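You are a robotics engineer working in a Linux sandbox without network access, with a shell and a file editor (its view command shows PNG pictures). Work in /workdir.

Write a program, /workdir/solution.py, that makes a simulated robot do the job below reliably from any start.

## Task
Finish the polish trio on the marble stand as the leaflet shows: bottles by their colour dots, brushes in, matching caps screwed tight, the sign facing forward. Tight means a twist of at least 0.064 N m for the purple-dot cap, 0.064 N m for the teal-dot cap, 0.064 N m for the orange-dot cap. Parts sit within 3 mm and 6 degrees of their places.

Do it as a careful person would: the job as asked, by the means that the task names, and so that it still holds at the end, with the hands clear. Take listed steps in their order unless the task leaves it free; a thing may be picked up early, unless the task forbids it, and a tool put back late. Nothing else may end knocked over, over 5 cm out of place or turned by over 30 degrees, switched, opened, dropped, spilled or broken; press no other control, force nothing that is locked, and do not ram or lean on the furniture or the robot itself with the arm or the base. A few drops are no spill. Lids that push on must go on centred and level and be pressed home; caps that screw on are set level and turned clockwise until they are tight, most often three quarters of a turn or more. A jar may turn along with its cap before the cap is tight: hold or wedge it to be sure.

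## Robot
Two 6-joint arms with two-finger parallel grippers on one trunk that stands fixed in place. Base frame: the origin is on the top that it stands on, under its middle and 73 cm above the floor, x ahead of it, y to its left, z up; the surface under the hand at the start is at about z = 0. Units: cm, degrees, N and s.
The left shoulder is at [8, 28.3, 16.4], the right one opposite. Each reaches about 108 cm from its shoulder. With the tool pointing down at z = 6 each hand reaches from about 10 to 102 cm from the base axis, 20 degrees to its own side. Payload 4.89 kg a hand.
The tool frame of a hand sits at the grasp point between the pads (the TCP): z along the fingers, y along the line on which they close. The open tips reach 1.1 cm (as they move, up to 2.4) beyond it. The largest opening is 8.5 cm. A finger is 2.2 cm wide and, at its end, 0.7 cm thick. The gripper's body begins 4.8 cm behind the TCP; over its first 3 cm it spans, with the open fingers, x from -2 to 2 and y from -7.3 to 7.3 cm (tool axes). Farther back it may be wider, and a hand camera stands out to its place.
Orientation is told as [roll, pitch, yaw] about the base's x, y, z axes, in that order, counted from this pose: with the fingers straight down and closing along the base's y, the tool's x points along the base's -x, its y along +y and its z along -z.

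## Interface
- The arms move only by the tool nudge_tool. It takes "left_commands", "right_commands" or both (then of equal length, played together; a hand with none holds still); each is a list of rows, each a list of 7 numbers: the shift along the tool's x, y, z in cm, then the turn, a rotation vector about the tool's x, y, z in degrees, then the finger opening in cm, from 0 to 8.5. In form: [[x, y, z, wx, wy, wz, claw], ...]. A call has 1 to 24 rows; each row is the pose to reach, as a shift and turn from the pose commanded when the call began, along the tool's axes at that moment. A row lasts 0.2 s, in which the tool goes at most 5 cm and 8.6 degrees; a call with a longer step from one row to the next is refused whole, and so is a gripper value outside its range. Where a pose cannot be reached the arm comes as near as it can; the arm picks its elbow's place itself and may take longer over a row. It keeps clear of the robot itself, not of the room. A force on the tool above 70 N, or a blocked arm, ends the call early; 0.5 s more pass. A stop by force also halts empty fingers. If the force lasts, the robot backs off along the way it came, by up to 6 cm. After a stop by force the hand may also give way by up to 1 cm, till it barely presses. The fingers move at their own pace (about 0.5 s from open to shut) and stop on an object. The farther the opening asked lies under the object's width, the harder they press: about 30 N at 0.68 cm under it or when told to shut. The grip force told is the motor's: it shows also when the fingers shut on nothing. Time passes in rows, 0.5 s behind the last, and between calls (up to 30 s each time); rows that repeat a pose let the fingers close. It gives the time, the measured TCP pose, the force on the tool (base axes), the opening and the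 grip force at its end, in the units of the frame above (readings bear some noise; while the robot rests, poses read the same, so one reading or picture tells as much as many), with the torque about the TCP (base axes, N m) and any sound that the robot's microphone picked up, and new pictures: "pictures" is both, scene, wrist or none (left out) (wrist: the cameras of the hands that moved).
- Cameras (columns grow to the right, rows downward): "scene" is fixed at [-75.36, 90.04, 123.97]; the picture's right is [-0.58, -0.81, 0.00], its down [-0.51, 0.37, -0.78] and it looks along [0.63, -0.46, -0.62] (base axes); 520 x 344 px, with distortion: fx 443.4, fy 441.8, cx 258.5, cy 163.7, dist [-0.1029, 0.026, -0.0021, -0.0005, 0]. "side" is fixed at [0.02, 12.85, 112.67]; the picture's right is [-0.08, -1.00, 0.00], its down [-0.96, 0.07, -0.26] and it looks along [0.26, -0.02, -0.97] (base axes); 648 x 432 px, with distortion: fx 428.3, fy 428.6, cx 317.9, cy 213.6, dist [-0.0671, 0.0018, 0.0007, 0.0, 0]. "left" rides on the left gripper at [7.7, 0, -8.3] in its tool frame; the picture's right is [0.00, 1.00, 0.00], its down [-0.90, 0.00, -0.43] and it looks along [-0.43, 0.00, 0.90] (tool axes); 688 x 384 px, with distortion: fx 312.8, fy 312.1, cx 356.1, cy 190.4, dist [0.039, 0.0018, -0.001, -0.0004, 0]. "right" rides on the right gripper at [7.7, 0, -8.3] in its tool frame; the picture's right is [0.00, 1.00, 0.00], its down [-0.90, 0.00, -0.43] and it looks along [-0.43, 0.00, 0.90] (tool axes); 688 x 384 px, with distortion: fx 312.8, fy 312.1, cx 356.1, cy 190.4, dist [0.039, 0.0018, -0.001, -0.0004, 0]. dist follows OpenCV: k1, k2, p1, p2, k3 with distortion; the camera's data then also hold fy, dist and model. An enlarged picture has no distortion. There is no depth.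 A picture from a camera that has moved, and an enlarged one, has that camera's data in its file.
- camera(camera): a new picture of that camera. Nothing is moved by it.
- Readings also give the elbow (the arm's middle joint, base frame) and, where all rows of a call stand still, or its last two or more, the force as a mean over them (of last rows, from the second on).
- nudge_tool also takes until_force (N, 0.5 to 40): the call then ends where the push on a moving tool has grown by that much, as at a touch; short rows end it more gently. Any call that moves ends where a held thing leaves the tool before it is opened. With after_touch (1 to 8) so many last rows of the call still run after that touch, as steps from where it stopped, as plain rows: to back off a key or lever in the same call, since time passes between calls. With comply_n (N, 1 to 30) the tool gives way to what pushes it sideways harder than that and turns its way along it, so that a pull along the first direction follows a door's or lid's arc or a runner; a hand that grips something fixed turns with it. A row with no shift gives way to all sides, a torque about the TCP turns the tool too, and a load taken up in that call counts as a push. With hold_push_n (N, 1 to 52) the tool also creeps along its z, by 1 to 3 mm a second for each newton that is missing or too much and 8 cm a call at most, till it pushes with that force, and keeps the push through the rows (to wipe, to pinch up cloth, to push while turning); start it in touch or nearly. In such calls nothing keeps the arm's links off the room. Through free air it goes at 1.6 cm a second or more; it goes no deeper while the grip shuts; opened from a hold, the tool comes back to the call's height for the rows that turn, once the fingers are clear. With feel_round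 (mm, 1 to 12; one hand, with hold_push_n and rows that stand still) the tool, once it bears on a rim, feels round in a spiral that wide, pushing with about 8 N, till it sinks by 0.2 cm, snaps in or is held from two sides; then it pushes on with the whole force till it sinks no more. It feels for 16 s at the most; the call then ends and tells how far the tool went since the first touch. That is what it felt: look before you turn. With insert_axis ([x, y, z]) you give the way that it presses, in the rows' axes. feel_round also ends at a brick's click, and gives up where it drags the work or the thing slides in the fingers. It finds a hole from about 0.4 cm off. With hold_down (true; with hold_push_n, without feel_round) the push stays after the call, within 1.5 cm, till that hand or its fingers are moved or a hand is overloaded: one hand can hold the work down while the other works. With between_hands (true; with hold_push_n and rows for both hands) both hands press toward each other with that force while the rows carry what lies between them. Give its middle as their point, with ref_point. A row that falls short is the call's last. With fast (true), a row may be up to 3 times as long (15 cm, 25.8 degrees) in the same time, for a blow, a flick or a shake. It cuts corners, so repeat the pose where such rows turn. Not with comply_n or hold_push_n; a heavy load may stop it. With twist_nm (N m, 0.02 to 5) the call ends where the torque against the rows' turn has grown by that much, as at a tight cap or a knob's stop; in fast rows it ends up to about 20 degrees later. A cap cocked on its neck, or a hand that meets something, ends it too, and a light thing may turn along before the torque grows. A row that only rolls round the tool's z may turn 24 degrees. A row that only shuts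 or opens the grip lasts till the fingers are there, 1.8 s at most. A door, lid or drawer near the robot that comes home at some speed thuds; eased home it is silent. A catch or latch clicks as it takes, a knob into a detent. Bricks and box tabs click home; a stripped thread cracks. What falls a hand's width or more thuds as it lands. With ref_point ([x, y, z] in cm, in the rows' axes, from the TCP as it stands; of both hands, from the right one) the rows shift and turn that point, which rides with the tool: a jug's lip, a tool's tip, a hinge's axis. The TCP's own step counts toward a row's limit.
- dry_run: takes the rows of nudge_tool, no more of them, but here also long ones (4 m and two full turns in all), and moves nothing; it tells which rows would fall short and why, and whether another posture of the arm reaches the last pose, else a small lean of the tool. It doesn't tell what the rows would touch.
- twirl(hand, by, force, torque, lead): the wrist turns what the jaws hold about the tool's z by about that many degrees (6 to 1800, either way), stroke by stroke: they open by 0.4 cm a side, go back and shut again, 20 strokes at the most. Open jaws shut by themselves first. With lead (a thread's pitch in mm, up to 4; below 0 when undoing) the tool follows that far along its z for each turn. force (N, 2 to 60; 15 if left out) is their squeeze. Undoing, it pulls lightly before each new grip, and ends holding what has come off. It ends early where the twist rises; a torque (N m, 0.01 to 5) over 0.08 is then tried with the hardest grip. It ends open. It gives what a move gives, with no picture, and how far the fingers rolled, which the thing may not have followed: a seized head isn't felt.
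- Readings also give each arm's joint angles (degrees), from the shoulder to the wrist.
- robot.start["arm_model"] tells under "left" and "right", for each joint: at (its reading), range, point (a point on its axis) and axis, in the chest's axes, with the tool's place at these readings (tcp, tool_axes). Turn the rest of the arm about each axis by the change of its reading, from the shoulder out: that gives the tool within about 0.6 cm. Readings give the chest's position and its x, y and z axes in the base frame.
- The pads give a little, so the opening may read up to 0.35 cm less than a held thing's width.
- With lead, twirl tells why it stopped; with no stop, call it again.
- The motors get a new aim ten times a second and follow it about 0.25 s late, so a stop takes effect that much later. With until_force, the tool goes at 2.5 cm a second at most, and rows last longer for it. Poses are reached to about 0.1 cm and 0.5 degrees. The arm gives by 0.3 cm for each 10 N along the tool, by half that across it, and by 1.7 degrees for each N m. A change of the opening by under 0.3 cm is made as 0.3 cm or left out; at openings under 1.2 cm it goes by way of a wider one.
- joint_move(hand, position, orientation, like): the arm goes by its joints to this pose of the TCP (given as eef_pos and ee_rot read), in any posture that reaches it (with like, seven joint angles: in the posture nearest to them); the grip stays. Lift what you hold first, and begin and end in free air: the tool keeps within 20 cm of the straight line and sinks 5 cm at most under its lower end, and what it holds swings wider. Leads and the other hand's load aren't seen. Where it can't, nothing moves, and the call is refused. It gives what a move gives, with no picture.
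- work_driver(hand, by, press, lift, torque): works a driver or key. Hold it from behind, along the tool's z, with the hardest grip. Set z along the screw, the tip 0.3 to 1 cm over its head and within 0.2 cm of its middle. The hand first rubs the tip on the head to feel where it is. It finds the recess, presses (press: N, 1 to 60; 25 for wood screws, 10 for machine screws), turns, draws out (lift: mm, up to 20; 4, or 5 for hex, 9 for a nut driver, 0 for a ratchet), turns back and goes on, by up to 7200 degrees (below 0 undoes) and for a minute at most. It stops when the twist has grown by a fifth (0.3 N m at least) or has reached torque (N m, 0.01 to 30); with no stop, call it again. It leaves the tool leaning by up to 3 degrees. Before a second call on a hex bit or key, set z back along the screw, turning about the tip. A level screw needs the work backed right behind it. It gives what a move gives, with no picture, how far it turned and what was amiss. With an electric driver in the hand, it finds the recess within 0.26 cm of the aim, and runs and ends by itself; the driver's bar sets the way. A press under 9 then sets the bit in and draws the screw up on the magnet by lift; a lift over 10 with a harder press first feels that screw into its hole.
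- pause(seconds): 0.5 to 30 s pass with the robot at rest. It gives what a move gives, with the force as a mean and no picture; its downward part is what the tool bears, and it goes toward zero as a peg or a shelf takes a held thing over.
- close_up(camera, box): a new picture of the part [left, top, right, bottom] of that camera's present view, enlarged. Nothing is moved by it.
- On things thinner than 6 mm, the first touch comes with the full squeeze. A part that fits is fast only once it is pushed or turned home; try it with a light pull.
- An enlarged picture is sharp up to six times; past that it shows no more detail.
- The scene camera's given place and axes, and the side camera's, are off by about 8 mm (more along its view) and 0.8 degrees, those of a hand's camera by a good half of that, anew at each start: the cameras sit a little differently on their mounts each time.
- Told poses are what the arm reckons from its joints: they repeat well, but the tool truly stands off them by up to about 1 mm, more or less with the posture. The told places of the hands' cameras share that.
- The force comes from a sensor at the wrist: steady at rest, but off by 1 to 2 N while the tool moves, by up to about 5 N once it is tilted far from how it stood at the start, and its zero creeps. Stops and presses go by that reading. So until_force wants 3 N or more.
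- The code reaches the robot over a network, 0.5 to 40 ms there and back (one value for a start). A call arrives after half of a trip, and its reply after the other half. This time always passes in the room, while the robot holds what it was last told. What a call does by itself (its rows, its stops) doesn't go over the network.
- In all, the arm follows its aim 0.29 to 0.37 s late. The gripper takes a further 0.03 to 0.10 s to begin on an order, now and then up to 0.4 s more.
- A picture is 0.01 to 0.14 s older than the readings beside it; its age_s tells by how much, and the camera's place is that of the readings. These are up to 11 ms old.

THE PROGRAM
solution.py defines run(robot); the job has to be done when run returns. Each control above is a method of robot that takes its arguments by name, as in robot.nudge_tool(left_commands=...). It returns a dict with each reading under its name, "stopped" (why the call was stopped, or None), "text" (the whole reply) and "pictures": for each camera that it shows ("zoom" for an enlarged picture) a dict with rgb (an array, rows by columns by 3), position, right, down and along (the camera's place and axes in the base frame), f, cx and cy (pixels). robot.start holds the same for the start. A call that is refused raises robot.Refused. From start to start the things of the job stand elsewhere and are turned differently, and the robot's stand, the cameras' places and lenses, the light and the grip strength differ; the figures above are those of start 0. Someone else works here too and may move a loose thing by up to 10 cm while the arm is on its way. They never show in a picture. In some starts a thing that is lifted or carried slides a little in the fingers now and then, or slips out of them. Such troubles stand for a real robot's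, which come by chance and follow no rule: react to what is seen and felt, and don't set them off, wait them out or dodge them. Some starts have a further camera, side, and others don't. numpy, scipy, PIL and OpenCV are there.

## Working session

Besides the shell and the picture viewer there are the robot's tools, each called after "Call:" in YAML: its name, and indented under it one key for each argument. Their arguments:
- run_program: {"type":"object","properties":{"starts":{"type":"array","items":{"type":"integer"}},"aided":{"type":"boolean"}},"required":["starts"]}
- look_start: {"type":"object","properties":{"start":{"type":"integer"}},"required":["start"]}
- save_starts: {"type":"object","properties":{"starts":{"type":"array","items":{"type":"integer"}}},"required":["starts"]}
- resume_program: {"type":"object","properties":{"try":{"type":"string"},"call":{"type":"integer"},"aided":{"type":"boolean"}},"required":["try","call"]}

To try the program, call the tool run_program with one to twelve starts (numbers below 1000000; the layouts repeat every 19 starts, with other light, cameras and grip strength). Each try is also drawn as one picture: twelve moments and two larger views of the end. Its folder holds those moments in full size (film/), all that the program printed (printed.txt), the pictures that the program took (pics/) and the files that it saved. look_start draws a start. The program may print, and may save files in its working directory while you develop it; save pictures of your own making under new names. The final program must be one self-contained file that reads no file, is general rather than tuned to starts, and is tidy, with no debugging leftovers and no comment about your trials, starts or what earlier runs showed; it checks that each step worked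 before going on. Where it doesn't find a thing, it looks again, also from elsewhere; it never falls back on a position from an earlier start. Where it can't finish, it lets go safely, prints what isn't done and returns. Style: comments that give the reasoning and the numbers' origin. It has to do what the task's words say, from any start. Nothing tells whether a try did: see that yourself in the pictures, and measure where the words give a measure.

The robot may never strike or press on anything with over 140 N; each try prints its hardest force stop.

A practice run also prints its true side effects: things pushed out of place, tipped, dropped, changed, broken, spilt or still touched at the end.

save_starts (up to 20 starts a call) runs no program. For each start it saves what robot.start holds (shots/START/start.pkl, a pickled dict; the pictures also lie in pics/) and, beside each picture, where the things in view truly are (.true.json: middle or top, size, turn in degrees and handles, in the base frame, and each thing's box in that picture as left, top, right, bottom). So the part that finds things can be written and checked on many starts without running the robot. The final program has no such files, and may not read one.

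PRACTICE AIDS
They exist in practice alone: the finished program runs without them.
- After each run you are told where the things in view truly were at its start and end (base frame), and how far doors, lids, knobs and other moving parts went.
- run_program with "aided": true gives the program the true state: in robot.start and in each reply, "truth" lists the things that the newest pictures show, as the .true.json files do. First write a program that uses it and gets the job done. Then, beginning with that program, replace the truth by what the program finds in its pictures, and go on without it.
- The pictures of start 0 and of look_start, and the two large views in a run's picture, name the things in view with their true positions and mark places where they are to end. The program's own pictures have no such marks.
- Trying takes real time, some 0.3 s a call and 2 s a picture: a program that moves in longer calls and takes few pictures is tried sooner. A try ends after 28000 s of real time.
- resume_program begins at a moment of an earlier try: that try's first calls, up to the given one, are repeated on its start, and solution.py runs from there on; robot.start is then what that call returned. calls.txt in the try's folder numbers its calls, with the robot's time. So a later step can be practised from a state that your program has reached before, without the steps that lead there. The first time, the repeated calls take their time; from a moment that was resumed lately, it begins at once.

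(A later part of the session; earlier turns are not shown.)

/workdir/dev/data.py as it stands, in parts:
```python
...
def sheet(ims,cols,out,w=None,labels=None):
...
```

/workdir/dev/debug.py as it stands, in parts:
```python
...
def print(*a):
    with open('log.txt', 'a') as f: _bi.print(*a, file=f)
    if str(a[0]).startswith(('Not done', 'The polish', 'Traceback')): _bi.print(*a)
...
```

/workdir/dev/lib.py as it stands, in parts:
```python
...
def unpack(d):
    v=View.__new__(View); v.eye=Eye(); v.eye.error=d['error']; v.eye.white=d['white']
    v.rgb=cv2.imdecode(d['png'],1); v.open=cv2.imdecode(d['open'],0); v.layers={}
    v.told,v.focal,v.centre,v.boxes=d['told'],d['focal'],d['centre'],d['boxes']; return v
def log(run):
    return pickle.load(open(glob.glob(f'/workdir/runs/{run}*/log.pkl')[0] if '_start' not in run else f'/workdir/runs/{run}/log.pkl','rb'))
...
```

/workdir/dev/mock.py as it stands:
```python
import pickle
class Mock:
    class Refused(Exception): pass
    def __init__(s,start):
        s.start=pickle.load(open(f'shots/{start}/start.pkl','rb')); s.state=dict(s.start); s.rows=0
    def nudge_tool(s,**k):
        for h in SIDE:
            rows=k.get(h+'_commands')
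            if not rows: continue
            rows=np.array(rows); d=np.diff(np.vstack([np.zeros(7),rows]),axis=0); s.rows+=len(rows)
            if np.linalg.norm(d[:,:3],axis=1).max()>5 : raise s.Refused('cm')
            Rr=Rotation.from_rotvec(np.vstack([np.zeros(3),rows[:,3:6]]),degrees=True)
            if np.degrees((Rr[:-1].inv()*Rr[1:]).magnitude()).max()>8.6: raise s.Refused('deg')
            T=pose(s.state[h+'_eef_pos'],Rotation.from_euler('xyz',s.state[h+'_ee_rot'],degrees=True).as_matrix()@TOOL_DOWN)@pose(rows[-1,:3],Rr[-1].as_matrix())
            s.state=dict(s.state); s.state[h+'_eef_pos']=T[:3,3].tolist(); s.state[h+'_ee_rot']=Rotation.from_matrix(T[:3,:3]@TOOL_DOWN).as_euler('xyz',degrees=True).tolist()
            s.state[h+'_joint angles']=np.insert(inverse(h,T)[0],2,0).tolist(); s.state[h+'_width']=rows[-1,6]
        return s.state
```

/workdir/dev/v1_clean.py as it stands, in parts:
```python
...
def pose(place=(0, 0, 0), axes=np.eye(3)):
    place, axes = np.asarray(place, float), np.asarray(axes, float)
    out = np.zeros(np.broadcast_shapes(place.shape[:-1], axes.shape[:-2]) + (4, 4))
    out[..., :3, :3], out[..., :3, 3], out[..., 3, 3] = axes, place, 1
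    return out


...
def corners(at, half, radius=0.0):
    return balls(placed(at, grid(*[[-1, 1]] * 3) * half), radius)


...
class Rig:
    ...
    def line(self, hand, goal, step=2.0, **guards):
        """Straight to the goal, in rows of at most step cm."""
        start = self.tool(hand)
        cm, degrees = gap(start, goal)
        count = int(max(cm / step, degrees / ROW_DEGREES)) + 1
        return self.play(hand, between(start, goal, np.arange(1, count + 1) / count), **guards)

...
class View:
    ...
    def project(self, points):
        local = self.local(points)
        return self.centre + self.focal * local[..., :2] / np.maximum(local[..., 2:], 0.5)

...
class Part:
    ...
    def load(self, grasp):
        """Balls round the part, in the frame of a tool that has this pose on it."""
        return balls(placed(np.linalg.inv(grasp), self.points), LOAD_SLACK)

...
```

View /tmp/a.png

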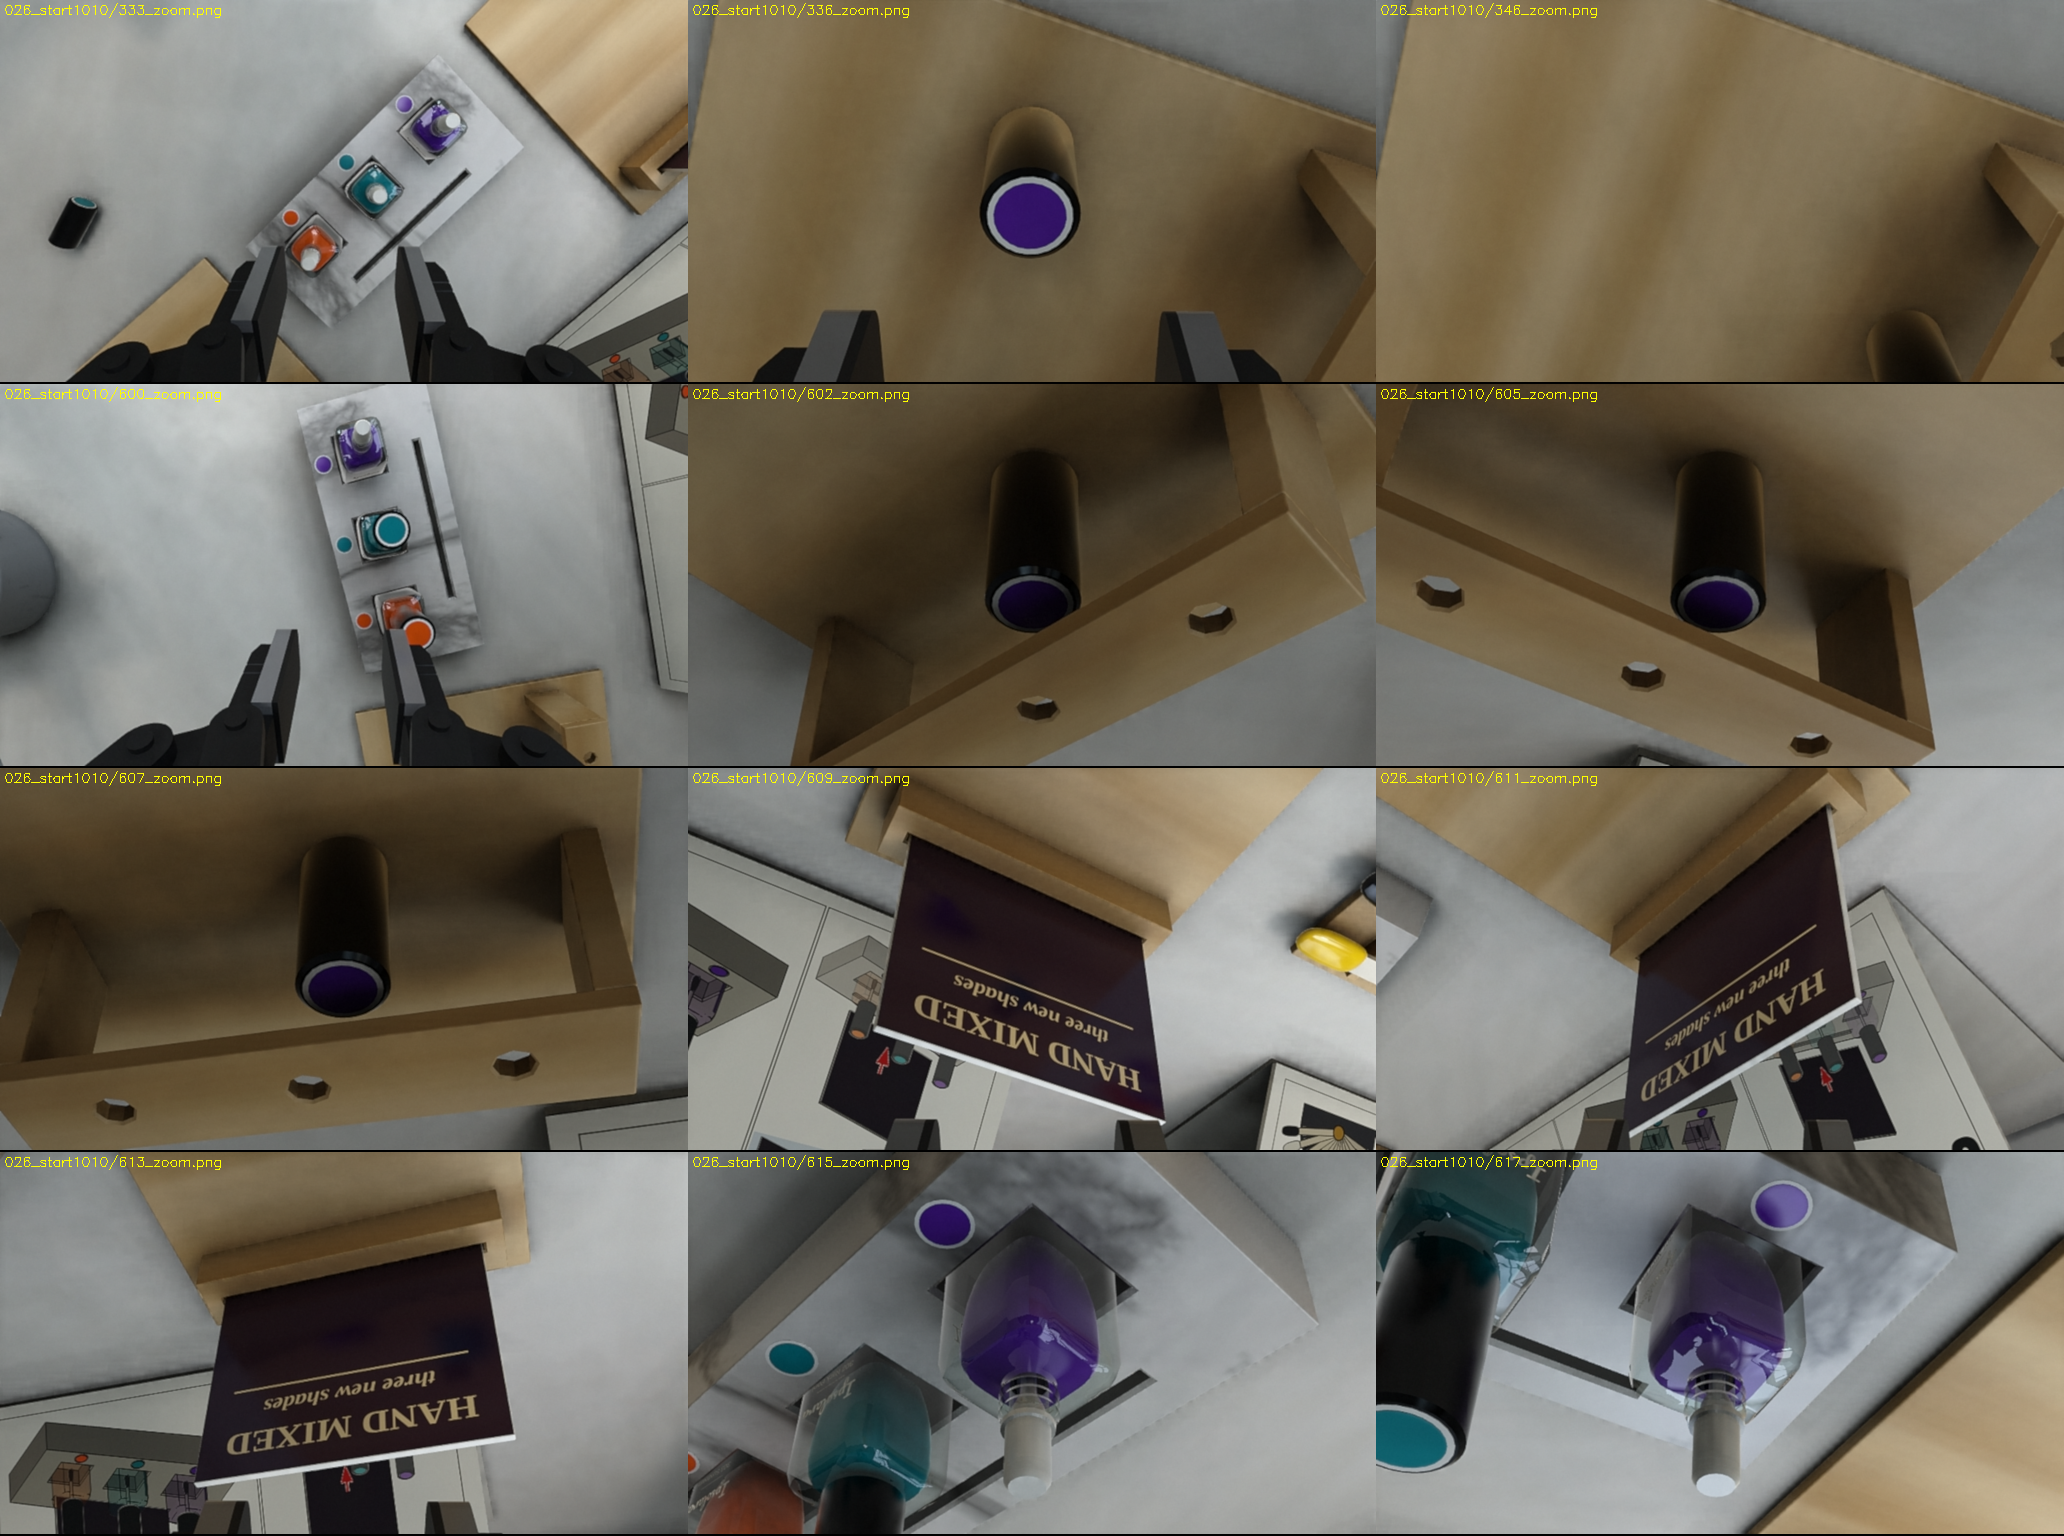

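```bash
cd /workdir; cat dev/plan_test.py; cat dev/lib.py; cat dev/data.py; cat dev/sub.py; cat dev/debug.py; ls shots | tr '\n' ' '; nproc; free -g
```

```text
exec(open('/workdir/dev/lib.py').read())
import re
exec(open('/workdir/dev/mock.py').read())
def setup(run):
    L=log(run); J=Job(Mock(0)); R=[e for e in L if e['tag']=='room'][0]
    J.room.boxes.clear(); J.room.clutter=R['clutter'].astype('f4'); sc=J.scout
    for k,b in R['boxes'].items():
        m=re.match(r'(purple|teal|orange)? ?(bottle|cap|brush|sign)\d+',k)
        if m:
            kind=KINDS[m[2]]; p=Part(kind,m[1],b[0]@pose(-Z*kind.half[2])); p.hand='left'; sc.note(p)
        else: J.room.boxes[k]=b
    st=J.room.boxes['stand'][0]@pose(-Z*1.4); sc.stands=dict(left=st,right=st); sc.dots=list(COLOURS)
    free=[c for c in COLOURS if c not in [p.colour for p in sc.known(CAP)]]
    for p in sc.known(CAP): p.colour=p.colour or free.pop()
    return J
def solve(J,kinds=(BOTTLE,CAP),verbose=True):
    out=[]
    for kind in kinds:
        for _ in range(10):
            if not J.empty(kind): break
            t=time.time()
            try: part,pocket,plan=J.choose(kind)
            except Setback as e: out.append('!!'+str(e)); break
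            out.append(f"{part.kind.name[:3]}{(part.colour or ' ')[0]}:{plan.goal.name[:4]}{plan.hand[0]} {lean(part.at@plan.grasp):.0f}/{lean(plan.target@plan.grasp):.0f} o{plan.opening-plan.width:.1f}"+(f" side{np.linalg.norm(plan.sidestep):.1f}" if plan.sidestep.any() else '')+f" {time.time()-t:.0f}s")
            part.at=plan.target; part.hand=plan.hand
            if kind is CAP and plan.goal.name=='seat': part.tight=True; part.at=shifted(part.at,-.3*Z)
            J.scout.note(part)
        else: out.append('!!loop')
    return out
if __name__=='__main__':
    for run in sys.argv[1:]:
        print(run,' | '.join(solve(setup(run))),flush=True)
import glob,sys,time
sys.path.insert(0,'/workdir/dev')
from data import *
for _f in sorted(glob.glob('/workdir/dev/src/*.py')): exec(compile(open(_f).read(),_f,'exec'))
np.set_printoptions(precision=2,suppress=True,linewidth=170)
def prep(s,verbose=False):
    L,T=load(s); eyes={h:Eye() for h in SIDE}; stands={}
    for e in L: e['v']=View(e['pic'],eyes[e['h']])
    for h in SIDE:
        eyes[h].balance([e['v'] for e in L if e['h']==h and e['tag']=='survey'])
        F=[(e['v'],find_dots(e['v'])) for e in L if e['h']==h and e['tag']=='cal']
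        S=[(v,f[1]) for v,f in F if f]
        sv=[find_dots(e['v']) for e in L if e['h']==h and e['tag']=='survey']
        stands[h],m=calibrate(eyes[h],S)
        st=[t for t in T if 'marble' in t['name']][0]
        if verbose: print(s,h[0],''.join('x' if f else '.' for f in sv),len(S),len(F),'white',eyes[h].white,'misfit %.3f'%m,stands[h][:3,3]-(st['centre'][:2]+[0]),'%.2f'%heading(stands[h][:3,0]),eyes[h].error[:3,3],Rotation.from_matrix(eyes[h].error[:3,:3]).as_rotvec(degrees=True))
    return L,T,eyes,stands
def mask_all(L):
    for e in L:
        st=e['state']; h=e['h']
        J={k:np.delete(st[k+'_joint angles'],2) for k in SIDE}
        tool=pose(st[h+'_eef_pos'],Rotation.from_euler('xyz',st[h+'_ee_rot'],degrees=True).as_matrix()@TOOL_DOWN)
        links=np.concatenate([forward(h,J[h])[1][0],arm_bulk(OTHER[h],J[OTHER[h]],OPEN)])
        e['tool']=tool; e['v'].cover_robot(tool,st[h+'_width'],links)
def draw(v,pieces,at,col=(0,255,0),im=None):
    im=v.rgb.copy() if im is None else im
    for p in pieces:
        f=outline(v,at,p,.12)
        if f:
            for q in f[1]: cv2.circle(im,(int(round(q[0])),int(round(q[1]))),1,col,-1)
    return im
def groups(L,kind):
    G={}
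    for e in L:
        if e['tag'][0]==kind: G.setdefault(str(e['tag'][1]),(e['tag'][1],[]))[1].append(e['v'])
    return list(G.values())
def unpack(d):
    v=View.__new__(View); v.eye=Eye(); v.eye.error=d['error']; v.eye.white=d['white']
    v.rgb=cv2.imdecode(d['png'],1); v.open=cv2.imdecode(d['open'],0); v.layers={}
    v.told,v.focal,v.centre,v.boxes=d['told'],d['focal'],d['centre'],d['boxes']; return v
def log(run):
    return pickle.load(open(glob.glob(f'/workdir/runs/{run}*/log.pkl')[0] if '_start' not in run else f'/workdir/runs/{run}/log.pkl','rb'))
KINDS={k.name:k for k in (BOTTLE,BRUSH,CAP,SIGN)}
import pickle,glob,cv2,numpy as np
def load(s):
    f=sorted(glob.glob(f'/workdir/runs/0[01][09]_start{s}/log.pkl'))[-1]
    LOG,things=pickle.load(open(f,'rb'))
    for e in LOG:
        e['pic']['rgb']=cv2.imdecode(e['pic']['png'],1)
    return LOG,things
STARTS=[0,1,2,4,5,6,7,8,9,12,13,15,16,17]
def sheet(ims,cols,out,w=None,labels=None):
    if w: ims=[cv2.resize(i,(w,int(round(w*i.shape[0]/i.shape[1]))),interpolation=cv2.INTER_AREA) for i in ims]
    H=max(i.shape[0] for i in ims); W=max(i.shape[1] for i in ims)
    S=np.zeros((H*((len(ims)+cols-1)//cols),W*cols,3),np.uint8)
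    for k,i in enumerate(ims):
        if i.ndim==2: i=np.dstack([i]*3)
        i=np.ascontiguousarray(i)
        if labels: cv2.putText(i,str(labels[k]),(3,13),0,.45,(255,255,0),1)
        S[k//cols*H:k//cols*H+i.shape[0],k%cols*W:k%cols*W+i.shape[1]]=i
    cv2.imwrite(out,S[...,::-1])
def sub(f,a,b):
    p='/workdir/dev/src/'+f; s=open(p).read(); assert s.count(a)==1,(f,a,s.count(a)); open(p,'w').write(s.replace(a,b))
def cut(f,a,z,b):
    """replace from a up to (not including) z"""
    p='/workdir/dev/src/'+f; s=open(p).read(); assert s.count(a)==1,(f,a,s.count(a)); i=s.index(a); j=len(s) if z is None else s.index(z,i+1); open(p,'w').write(s[:i]+b+s[j:])


# ======================= DEV ONLY =======================
import pickle as _pk, time as _tm, traceback as _tb
np.set_printoptions(precision=2, suppress=True, linewidth=200)
import builtins as _bi
def print(*a):
    with open('log.txt', 'a') as f: _bi.print(*a, file=f)
    if str(a[0]).startswith(('Not done', 'The polish', 'Traceback')): _bi.print(*a)
class _Proxy:
    def __init__(self, robot):
        self._r = robot; self.start = robot.start; self.Refused = robot.Refused
        self.truth = {}; self.n = 0; self.t = 0; self.last_truth = []; self.LOG = []
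    def __getattr__(self, name):
        f = getattr(self._r, name)
        def call(**kw):
            r = f(**kw); self.n += 1
            self.t = r.get('time_s', self.t)
            if r.get('truth') is not None and r.get('pictures'): self.last_truth = r['truth']
            if r.get('stopped') and 'changed by as much' not in r['stopped'] and name != 'twirl': print(f'   [{self.n}] {name} stopped: {r["stopped"]}')
            if name == 'twirl' or 'feel_round' in kw:
                print(f'   [{self.n}] {name}:', ' | '.join(l for l in r['text'].split('\n') if not any(k in l for k in ('joint', 'elbow', 'chest', 'eef', 'ee_rot', 'force:', 'torque:', 'truth', 'head pan', 'commanded pose', 'time_s', 'right_width', 'left_width')))[:600])
            for l in r['text'].split('\n'):
                if 'sound' in l.lower() or 'microphone' in l.lower(): print(f'   [{self.n}] SOUND', l[:200])
                if 'leant' in l or 'out of reach' in l or 'left the' in l: print(f'   [{self.n}] NOTE', l[:200])
            return r
        return call
_P = None
_NAMES = {'bottle': 'polish bottle', 'cap': 'dot cap', 'brush': 'brush', 'sign': 'header sign'}
def _true(kind, near):
    c = [t for t in _P.last_truth if _NAMES[kind.name] in t['name'] and 'rack' not in t['name']]
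    if not c: return None
    return min(c, key=lambda t: np.linalg.norm(np.array(t['centre']) - near))
def _ts(t, mid):
    return '' if t is None else f"TRUE {t['name']} d={np.array(t['centre']) - mid} yaw {t['yaw']} tilt {t.get('tilt')}"
def _wrap(cls, name, after=None, before=None):
    f = getattr(cls, name)
    def g(self, *a, **k):
        if before: before(self, *a, **k)
        t0 = _tm.process_time()
        r = f(self, *a, **k)
        if after: after(self, r, _tm.process_time() - t0, *a, **k)
        return r
    setattr(cls, name, g)
def _say(*a): print(f'[{_P.n} {_P.t:.0f}s]', *a)
def _pack(v):
    return dict(png=cv2.imencode('.png', v.rgb)[1], open=cv2.imencode('.png', v.open)[1], told=v.told, focal=v.focal, centre=v.centre, boxes=v.boxes, error=v.eye.error, white=v.eye.white)
_lastfit = {}
def _fit_before(self, views, floor): _lastfit['guess'] = self.at
def _fit_after(self, r, dt, views, floor):
    t = _true(self.kind, self.middle)
    _say(f'   fit {self} n={len(views)} q={r:.2f} mid={self.middle} tilt={tilt(self.at):.0f} yaw={heading(self.at[:3,0]):.1f} {dt:.1f}s', _ts(t, self.middle))
    _P.LOG.append(dict(tag='fit', n=_P.n, kind=self.kind.name, colour=self.colour, guess=_lastfit['guess'], floor=floor, at=self.at, q=r, true=t, views=[_pack(v) for v in views]))
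_wrap(Part, 'fit', _fit_after, _fit_before)
def _stays_after(self, r, dt, view):
    seen = refine([view], self.pieces, self.at, FINE, np.vstack([view.camera[:3, :2], np.zeros((3, 2))]))
    _say(f'   stays {r} off={gap(seen, self.at)[0]:.2f} q={match([view], self.pieces, seen):.2f}', _ts(_true(self.kind, self.middle), self.middle))
    _P.LOG.append(dict(tag='stays', n=_P.n, kind=self.kind.name, colour=self.colour, at=self.at, r=r, views=[_pack(view)]))
_wrap(Part, 'stays', _stays_after)
_wrap(Scout, 'find_stand', lambda s, r, dt, v: _say('stand', s.dots, {h: (s.stands[h][:3, 3], round(heading(s.stands[h][:3, 0]), 2)) for h in s.stands}))
def _fs_before(s, h): _lastfit['stand'] = s.stands[h]; _lastfit['n'] = _P.n
def _fs_after(s, r, dt, h):
    t = [t for t in _P.last_truth if 'marble' in t['name']]
    _say(f'   follow {h} calls={_P.n - _lastfit["n"]} moved={(s.stands[h] - _lastfit["stand"])[:2, 3]} yaw {heading(s.stands[h][:3, 0]):.2f}', t and f"TRUE d={np.array(t[0]['centre'][:2]) - s.stands[h][:2, 3]} yaw {t[0]['yaw']}")
_wrap(Scout, 'follow_stand', _fs_after, _fs_before)
_wrap(Scout, 'measure_turn', lambda s, r, dt, b: _say(f'   turn {b} yaw={heading(b.at[:3,0]):.1f}', _ts(_true(b.kind, b.middle), b.middle)))
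_wrap(Handler, 'adjust', None, lambda s, p, t, m, d=0: _say(f'ADJUST {p} by {d:.1f}'))
_cal = calibrate
def calibrate(eye, sightings):
    r = _cal(eye, sightings)
    _say(f'   calibrate n={len(sightings)} misfit={r[1]:.3f} stand={r[0][:3,3]} yaw={heading(r[0][:3,0]):.2f} e={eye.error[:3,3]}')
    _P.LOG.append(dict(tag='cal', n=_P.n, S=[(v.told, v.focal, v.centre, p) for v, p in sightings]))
    return r
_wrap(Scout, 'survey', lambda s, r, dt, **k: (_say('survey', len(r)), _P.LOG.append(dict(tag='survey', n=_P.n, views=[_pack(v) for v in r]))))
_wrap(Scout, 'search', lambda s, r, dt, kind, *a: _say('searched', kind.name, [str(p) for p in s.known(kind)]))
_wrap(Scout, 'map_clutter', lambda s, r, dt, v: _P.LOG.append(dict(tag='room', n=_P.n, clutter=s.room.clutter.astype('f2'), boxes={str(k) + ('' if isinstance(k, str) else str(id(k))): b for k, b in s.room.boxes.items()})))
_wrap(Job, 'choose', lambda s, r, dt, *a: _say(f'choose {dt:.1f}s', r and (str(r[0]), r[1], r[2].goal.name, r[2].hand)))
def _move_before(s, part, plan):
    _say(f'MOVE {part} -> {plan.goal.name} {plan.hand} score={plan.score:.2f} lean {lean(part.at @ plan.grasp):.0f}/{lean(plan.target @ plan.grasp):.0f} open {plan.opening:.1f} grasp {plan.grasp[:3,3]} target {plan.target[:3,3]}' + (f' side {plan.sidestep}' if plan.sidestep.any() else ''))
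    _lastfit['held'] = (part, plan)
_wrap(Handler, 'move', None, _move_before)
def _inhand(rig, what):
    if 'held' not in _lastfit or not (len(rig.load[_lastfit['held'][1].hand]) or what == 'grip'): return
    part, plan = _lastfit['held']; h = plan.hand
    tool = rig.tool(h); at = tool @ np.linalg.inv(plan.grasp); mid = placed(at, Z[None] * part.kind.half)[0]
    r = _P.camera(camera=h); t = _true(part.kind, mid)
    d = None if t is None else (np.array(t['centre']) - mid) @ tool[:3, :3]
    _say(f'   inhand {what} w={rig.width(h)} f={rig.state[h + "_grasp_force"]} dtool={d} tilt exp {tilt(at):.0f}', _ts(t, mid))
    P = dict(r['pictures'][h]); P['png'] = cv2.imencode('.png', P.pop('rgb'))[1]
    _P.LOG.append(dict(tag='inhand', n=_P.n, what=what, kind=part.kind.name, colour=part.colour, hand=h, tool=tool, grasp=plan.grasp, true=t, pic=P, width=rig.width(h), error=_J.scout.eyes[h].error, white=_J.scout.eyes[h].white))
if 'STUDY' in globals():
    _wrap(Handler, 'clasp', lambda s, r, dt, *a: _inhand(s.rig, 'grip'))
    _wrap(Handler, 'pick', lambda s, r, dt, *a: _inhand(s.rig, 'lifted'))
    _wrap(Rig, 'travel', lambda s, r, dt, h, g: len(s.load[h]) and _inhand(s, 'hover'))
    _wrap(Handler, 'lower', lambda s, r, dt, *a: (_inhand(s.rig, 'down'), _lastfit.pop('held', 0)))
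_wrap(Handler, 'lower', lambda s, r, dt, part, plan: _say(f'   lowered short={r:.2f} force={s.rig.state[plan.hand + "_force"]}'))
_J = None
def _keep(s, r, dt, robot):
    global _J
    _J = s
_wrap(Job, '__init__', _keep)
_run = run
def run(robot):
    global _P
    _P = _Proxy(robot)
    try: _run(_P)
    except Exception: print(_tb.format_exc())
    finally:
        _say('END cpu', round(_tm.process_time()))
        _pk.dump(_P.LOG, open('log.pkl', 'wb'))
0 1 10 11 12 13 14 15 16 17 18 2 3 4 5 6 7 8 9 2
               total        used        free      shared  buff/cache   available
Mem:               3           0           3           0           0           3
Swap:              0           0           0
```

```bash
cd /workdir; cat runs/026_start1010/pics/607_zoom.json; python3 - <<'E'
import json,glob
f=sorted(glob.glob('shots/3/pics/*.true.json'))
print(f)
for x in f[:1]:
    for t in json.load(open(x)): print(t)
E
```

```text
{"position": [23.68, -22.04, 17.97], "right": [0.2563, 0.9666, -0.0002], "down": [0.603, -0.1597, 0.7816], "along": [0.7555, -0.2004, -0.6237], "f": 958.3, "cx": 344.1, "cy": 300.4, "age_s": 0.119}['shots/3/pics/000_left.true.json', 'shots/3/pics/000_right.true.json', 'shots/3/pics/000_scene.true.json', 'shots/3/pics/000_side.true.json']
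time_s
things
```

```bash
cd /workdir; cat dev/mock.py; ls runs/*/log.pkl | tr '\n' ' '; python3 - <<'E'
import json
d=json.load(open('shots/3/pics/000_side.true.json'))
for t in d['things']: print({k:v for k,v in t.items() if k not in('box',)})
E
```

```text
import pickle
class Mock:
    class Refused(Exception): pass
    def __init__(s,start):
        s.start=pickle.load(open(f'shots/{start}/start.pkl','rb')); s.state=dict(s.start); s.rows=0
    def nudge_tool(s,**k):
        for h in SIDE:
            rows=k.get(h+'_commands')
            if not rows: continue
            rows=np.array(rows); d=np.diff(np.vstack([np.zeros(7),rows]),axis=0); s.rows+=len(rows)
            if np.linalg.norm(d[:,:3],axis=1).max()>5 : raise s.Refused('cm')
            Rr=Rotation.from_rotvec(np.vstack([np.zeros(3),rows[:,3:6]]),degrees=True)
            if np.degrees((Rr[:-1].inv()*Rr[1:]).magnitude()).max()>8.6: raise s.Refused('deg')
            T=pose(s.state[h+'_eef_pos'],Rotation.from_euler('xyz',s.state[h+'_ee_rot'],degrees=True).as_matrix()@TOOL_DOWN)@pose(rows[-1,:3],Rr[-1].as_matrix())
            s.state=dict(s.state); s.state[h+'_eef_pos']=T[:3,3].tolist(); s.state[h+'_ee_rot']=Rotation.from_matrix(T[:3,:3]@TOOL_DOWN).as_euler('xyz',degrees=True).tolist()
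            s.state[h+'_joint angles']=np.insert(inverse(h,T)[0],2,0).tolist(); s.state[h+'_width']=rows[-1,6]
        return s.state
runs/004_start0/log.pkl runs/005_start0/log.pkl runs/006_start0/log.pkl runs/007_start0/log.pkl runs/008_start0/log.pkl runs/009_start0/log.pkl runs/009_start12/log.pkl runs/009_start13/log.pkl runs/009_start4/log.pkl runs/009_start8/log.pkl runs/009_start9/log.pkl runs/010_start1/log.pkl runs/010_start15/log.pkl runs/010_start16/log.pkl runs/010_start17/log.pkl runs/010_start2/log.pkl runs/010_start5/log.pkl runs/010_start6/log.pkl runs/010_start7/log.pkl runs/012_start0/log.pkl runs/012_start5/log.pkl runs/013_start5/log.pkl runs/014_start5/log.pkl runs/015_start2/log.pkl runs/015_start5/log.pkl runs/016_start0/log.pkl runs/016_start1/log.pkl runs/016_start13/log.pkl runs/016_start9/log.pkl runs/017_start22/log.pkl runs/017_start23/log.pkl runs/017_start25/log.pkl runs/017_start26/log.pkl runs/017_start27/log.pkl runs/017_start28/log.pkl runs/017_start31/log.pkl runs/017_start32/log.pkl runs/017_start34/log.pkl runs/017_start35/log.pkl runs/017_start36/log.pkl runs/017_start37/log.pkl runs/023_start25/log.pkl runs/023_start28/log.pkl runs/023_start29/log.pkl runs/023_start30/log.pkl runs/023_start33/log.pkl runs/023_start36/log.pkl runs/024_start20/log.pkl runs/024_start21/log.pkl runs/024_start33/log.pkl {'name': 'open polish bottle', 'centre': [37.8, 14.5, 3.3], 'size': [2.9, 2.9, 5.3], 'yaw': 25.0, 'tilt': 0, 'foot_top_z': [0.6, 5.9]}
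{'name': 'open polish bottle', 'centre': [35.3, 19.9, 3.3], 'size': [2.9, 2.9, 5.3], 'yaw': -96.0, 'tilt': 0, 'foot_top_z': [0.6, 5.9]}
{'name': 'polish brush', 'centre': [39.3, -26.8, 4.4], 'size': [1.1, 1.1, 5.9], 'yaw': -94.0, 'tilt': 0, 'foot_top_z': [1.4, 7.3]}
{'name': 'open polish bottle', 'centre': [21.9, 21.4, 2.7], 'size': [2.9, 2.9, 5.3], 'yaw': -95.0, 'tilt': 0, 'foot_top_z': [0.0, 5.3]}
{'name': 'polish brush', 'centre': [39.0, -31.0, 4.4], 'size': [1.1, 1.1, 5.9], 'yaw': -94.0, 'tilt': 0, 'foot_top_z': [1.4, 7.3]}
{'name': 'header sign', 'centre': [43.3, 15.8, 6.4], 'size': [11.0, 0.3, 11.5], 'yaw': -90.0, 'tilt': 0, 'foot_top_z': [0.6, 12.1]}
{'name': 'purple-dot cap', 'centre': [32.1, -21.8, 2.5], 'size': [2.0, 2.0, 3.7], 'yaw': -94.0, 'tilt': 0, 'foot_top_z': [0.6, 4.3]}
{'name': 'teal-dot cap', 'centre': [15.8, -23.3, 1.0], 'size': [2.0, 2.0, 3.7], 'yaw': 103.0, 'tilt': 90, 'foot_top_z': [0.0, 2.0]}
{'name': 'orange-dot cap', 'centre': [31.0, -37.7, 1.0], 'size': [2.0, 2.0, 3.7], 'yaw': 31.0, 'tilt': 90, 'foot_top_z': [-0.3, 2.3]}
{'name': 'leaflet', 'centre': [58.4, 56.5, 13.3], 'size': [42.0, 19.3, 26.5], 'yaw': -90.0, 'tilt': 0, 'foot_top_z': [0.0, 26.5]}
{'name': 'leaflet', 'centre': [58.9, -1.5, 13.3], 'size': [42.0, 19.3, 26.5], 'yaw': -91.0, 'tilt': 0, 'foot_top_z': [0.0, 26.5]}
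{'name': 'spacer collar', 'centre': [41.0, 56.5, 0.5], 'size': [2.2, 2.2, 0.9], 'yaw': -90.0, 'tilt': 0, 'foot_top_z': [0.0, 0.9]}
{'name': 'knurled knob', 'centre': [38.5, 47.5, 0.7], 'size': [2.6, 2.6, 1.4], 'yaw': -90.0, 'tilt': 0, 'foot_top_z': [0.0, 1.4]}
{'name': 'brush rack', 'centre': [34.3, -26.5, 2.9], 'size': [15.0, 20.0, 5.8], 'yaw': -94.0, 'tilt': 0, 'foot_top_z': [0.0, 5.8]}
{'name': 'marble bottle stand', 'centre': [31.0, -5.0, 1.4], 'size': [19.0, 8.8, 2.8], 'yaw': -90.0, 'tilt': 0, 'foot_top_z': [0.0, 2.8]}
{'name': 'swatch stick', 'centre': [39.9, 34.8, 1.8], 'size': [13.6, 1.7, 0.5], 'yaw': -89.0, 'tilt': 0, 'foot_top_z': [1.5, 2.0]}
```

```bash
cd /workdir; cat > dev/t.py <<'E'
exec(open('/workdir/dev/lib.py').read())
ims=[]
for run in ('023_start29','017_start22'):
    L=log(run); R=[e for e in L if e['tag']=='room'][0]
    rack=R['boxes']['rack board'][0]@pose(-Z*.3)
    F=[e for e in L if e['tag']=='fit' and e['kind']=='brush' and e['at'][2,3]<2]
    for e in F[:4:3]:
        for d in e['views'][:3]:
            v=unpack(d); im=cv2.resize(v.rgb,None,fx=1.5,fy=1.5); im=np.clip(im*1.3,0,255).astype('u1')
            for c,h in (([5,0,5.5],[1.2,6.6,.3]),([5,6.2,2.9],[1.2,.4,2.3]),([5,-6.2,2.9],[1.2,.4,2.3])):
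                P=v.project(corners(rack@pose(c),np.array(h))[:,:3])*1.5+.25
                for i in range(8):
                    for b in (1,2,4):
                        if not i&b: cv2.line(im,tuple(P[i].round().astype(int)),tuple(P[i|b].round().astype(int)),(0,255,0),1)
            ims.append(im)
sheet(ims[:6],2,'/tmp/a.png'); sheet(ims[6:],2,'/tmp/b.png')
E
python3 dev/t.py
```

```text
Traceback (most recent call last):
  File "/workdir/dev/t.py", line 16, in <module>
    sheet(ims[:6],2,'/tmp/a.png'); sheet(ims[6:],2,'/tmp/b.png')
                                   ~~~~~^^^^^^^^^^^^^^^^^^^^^^^^
  File "/workdir/dev/data.py", line 11, in sheet
    H=max(i.shape[0] for i in ims); W=max(i.shape[1] for i in ims)
ValueError: max() iterable argument is empty
```

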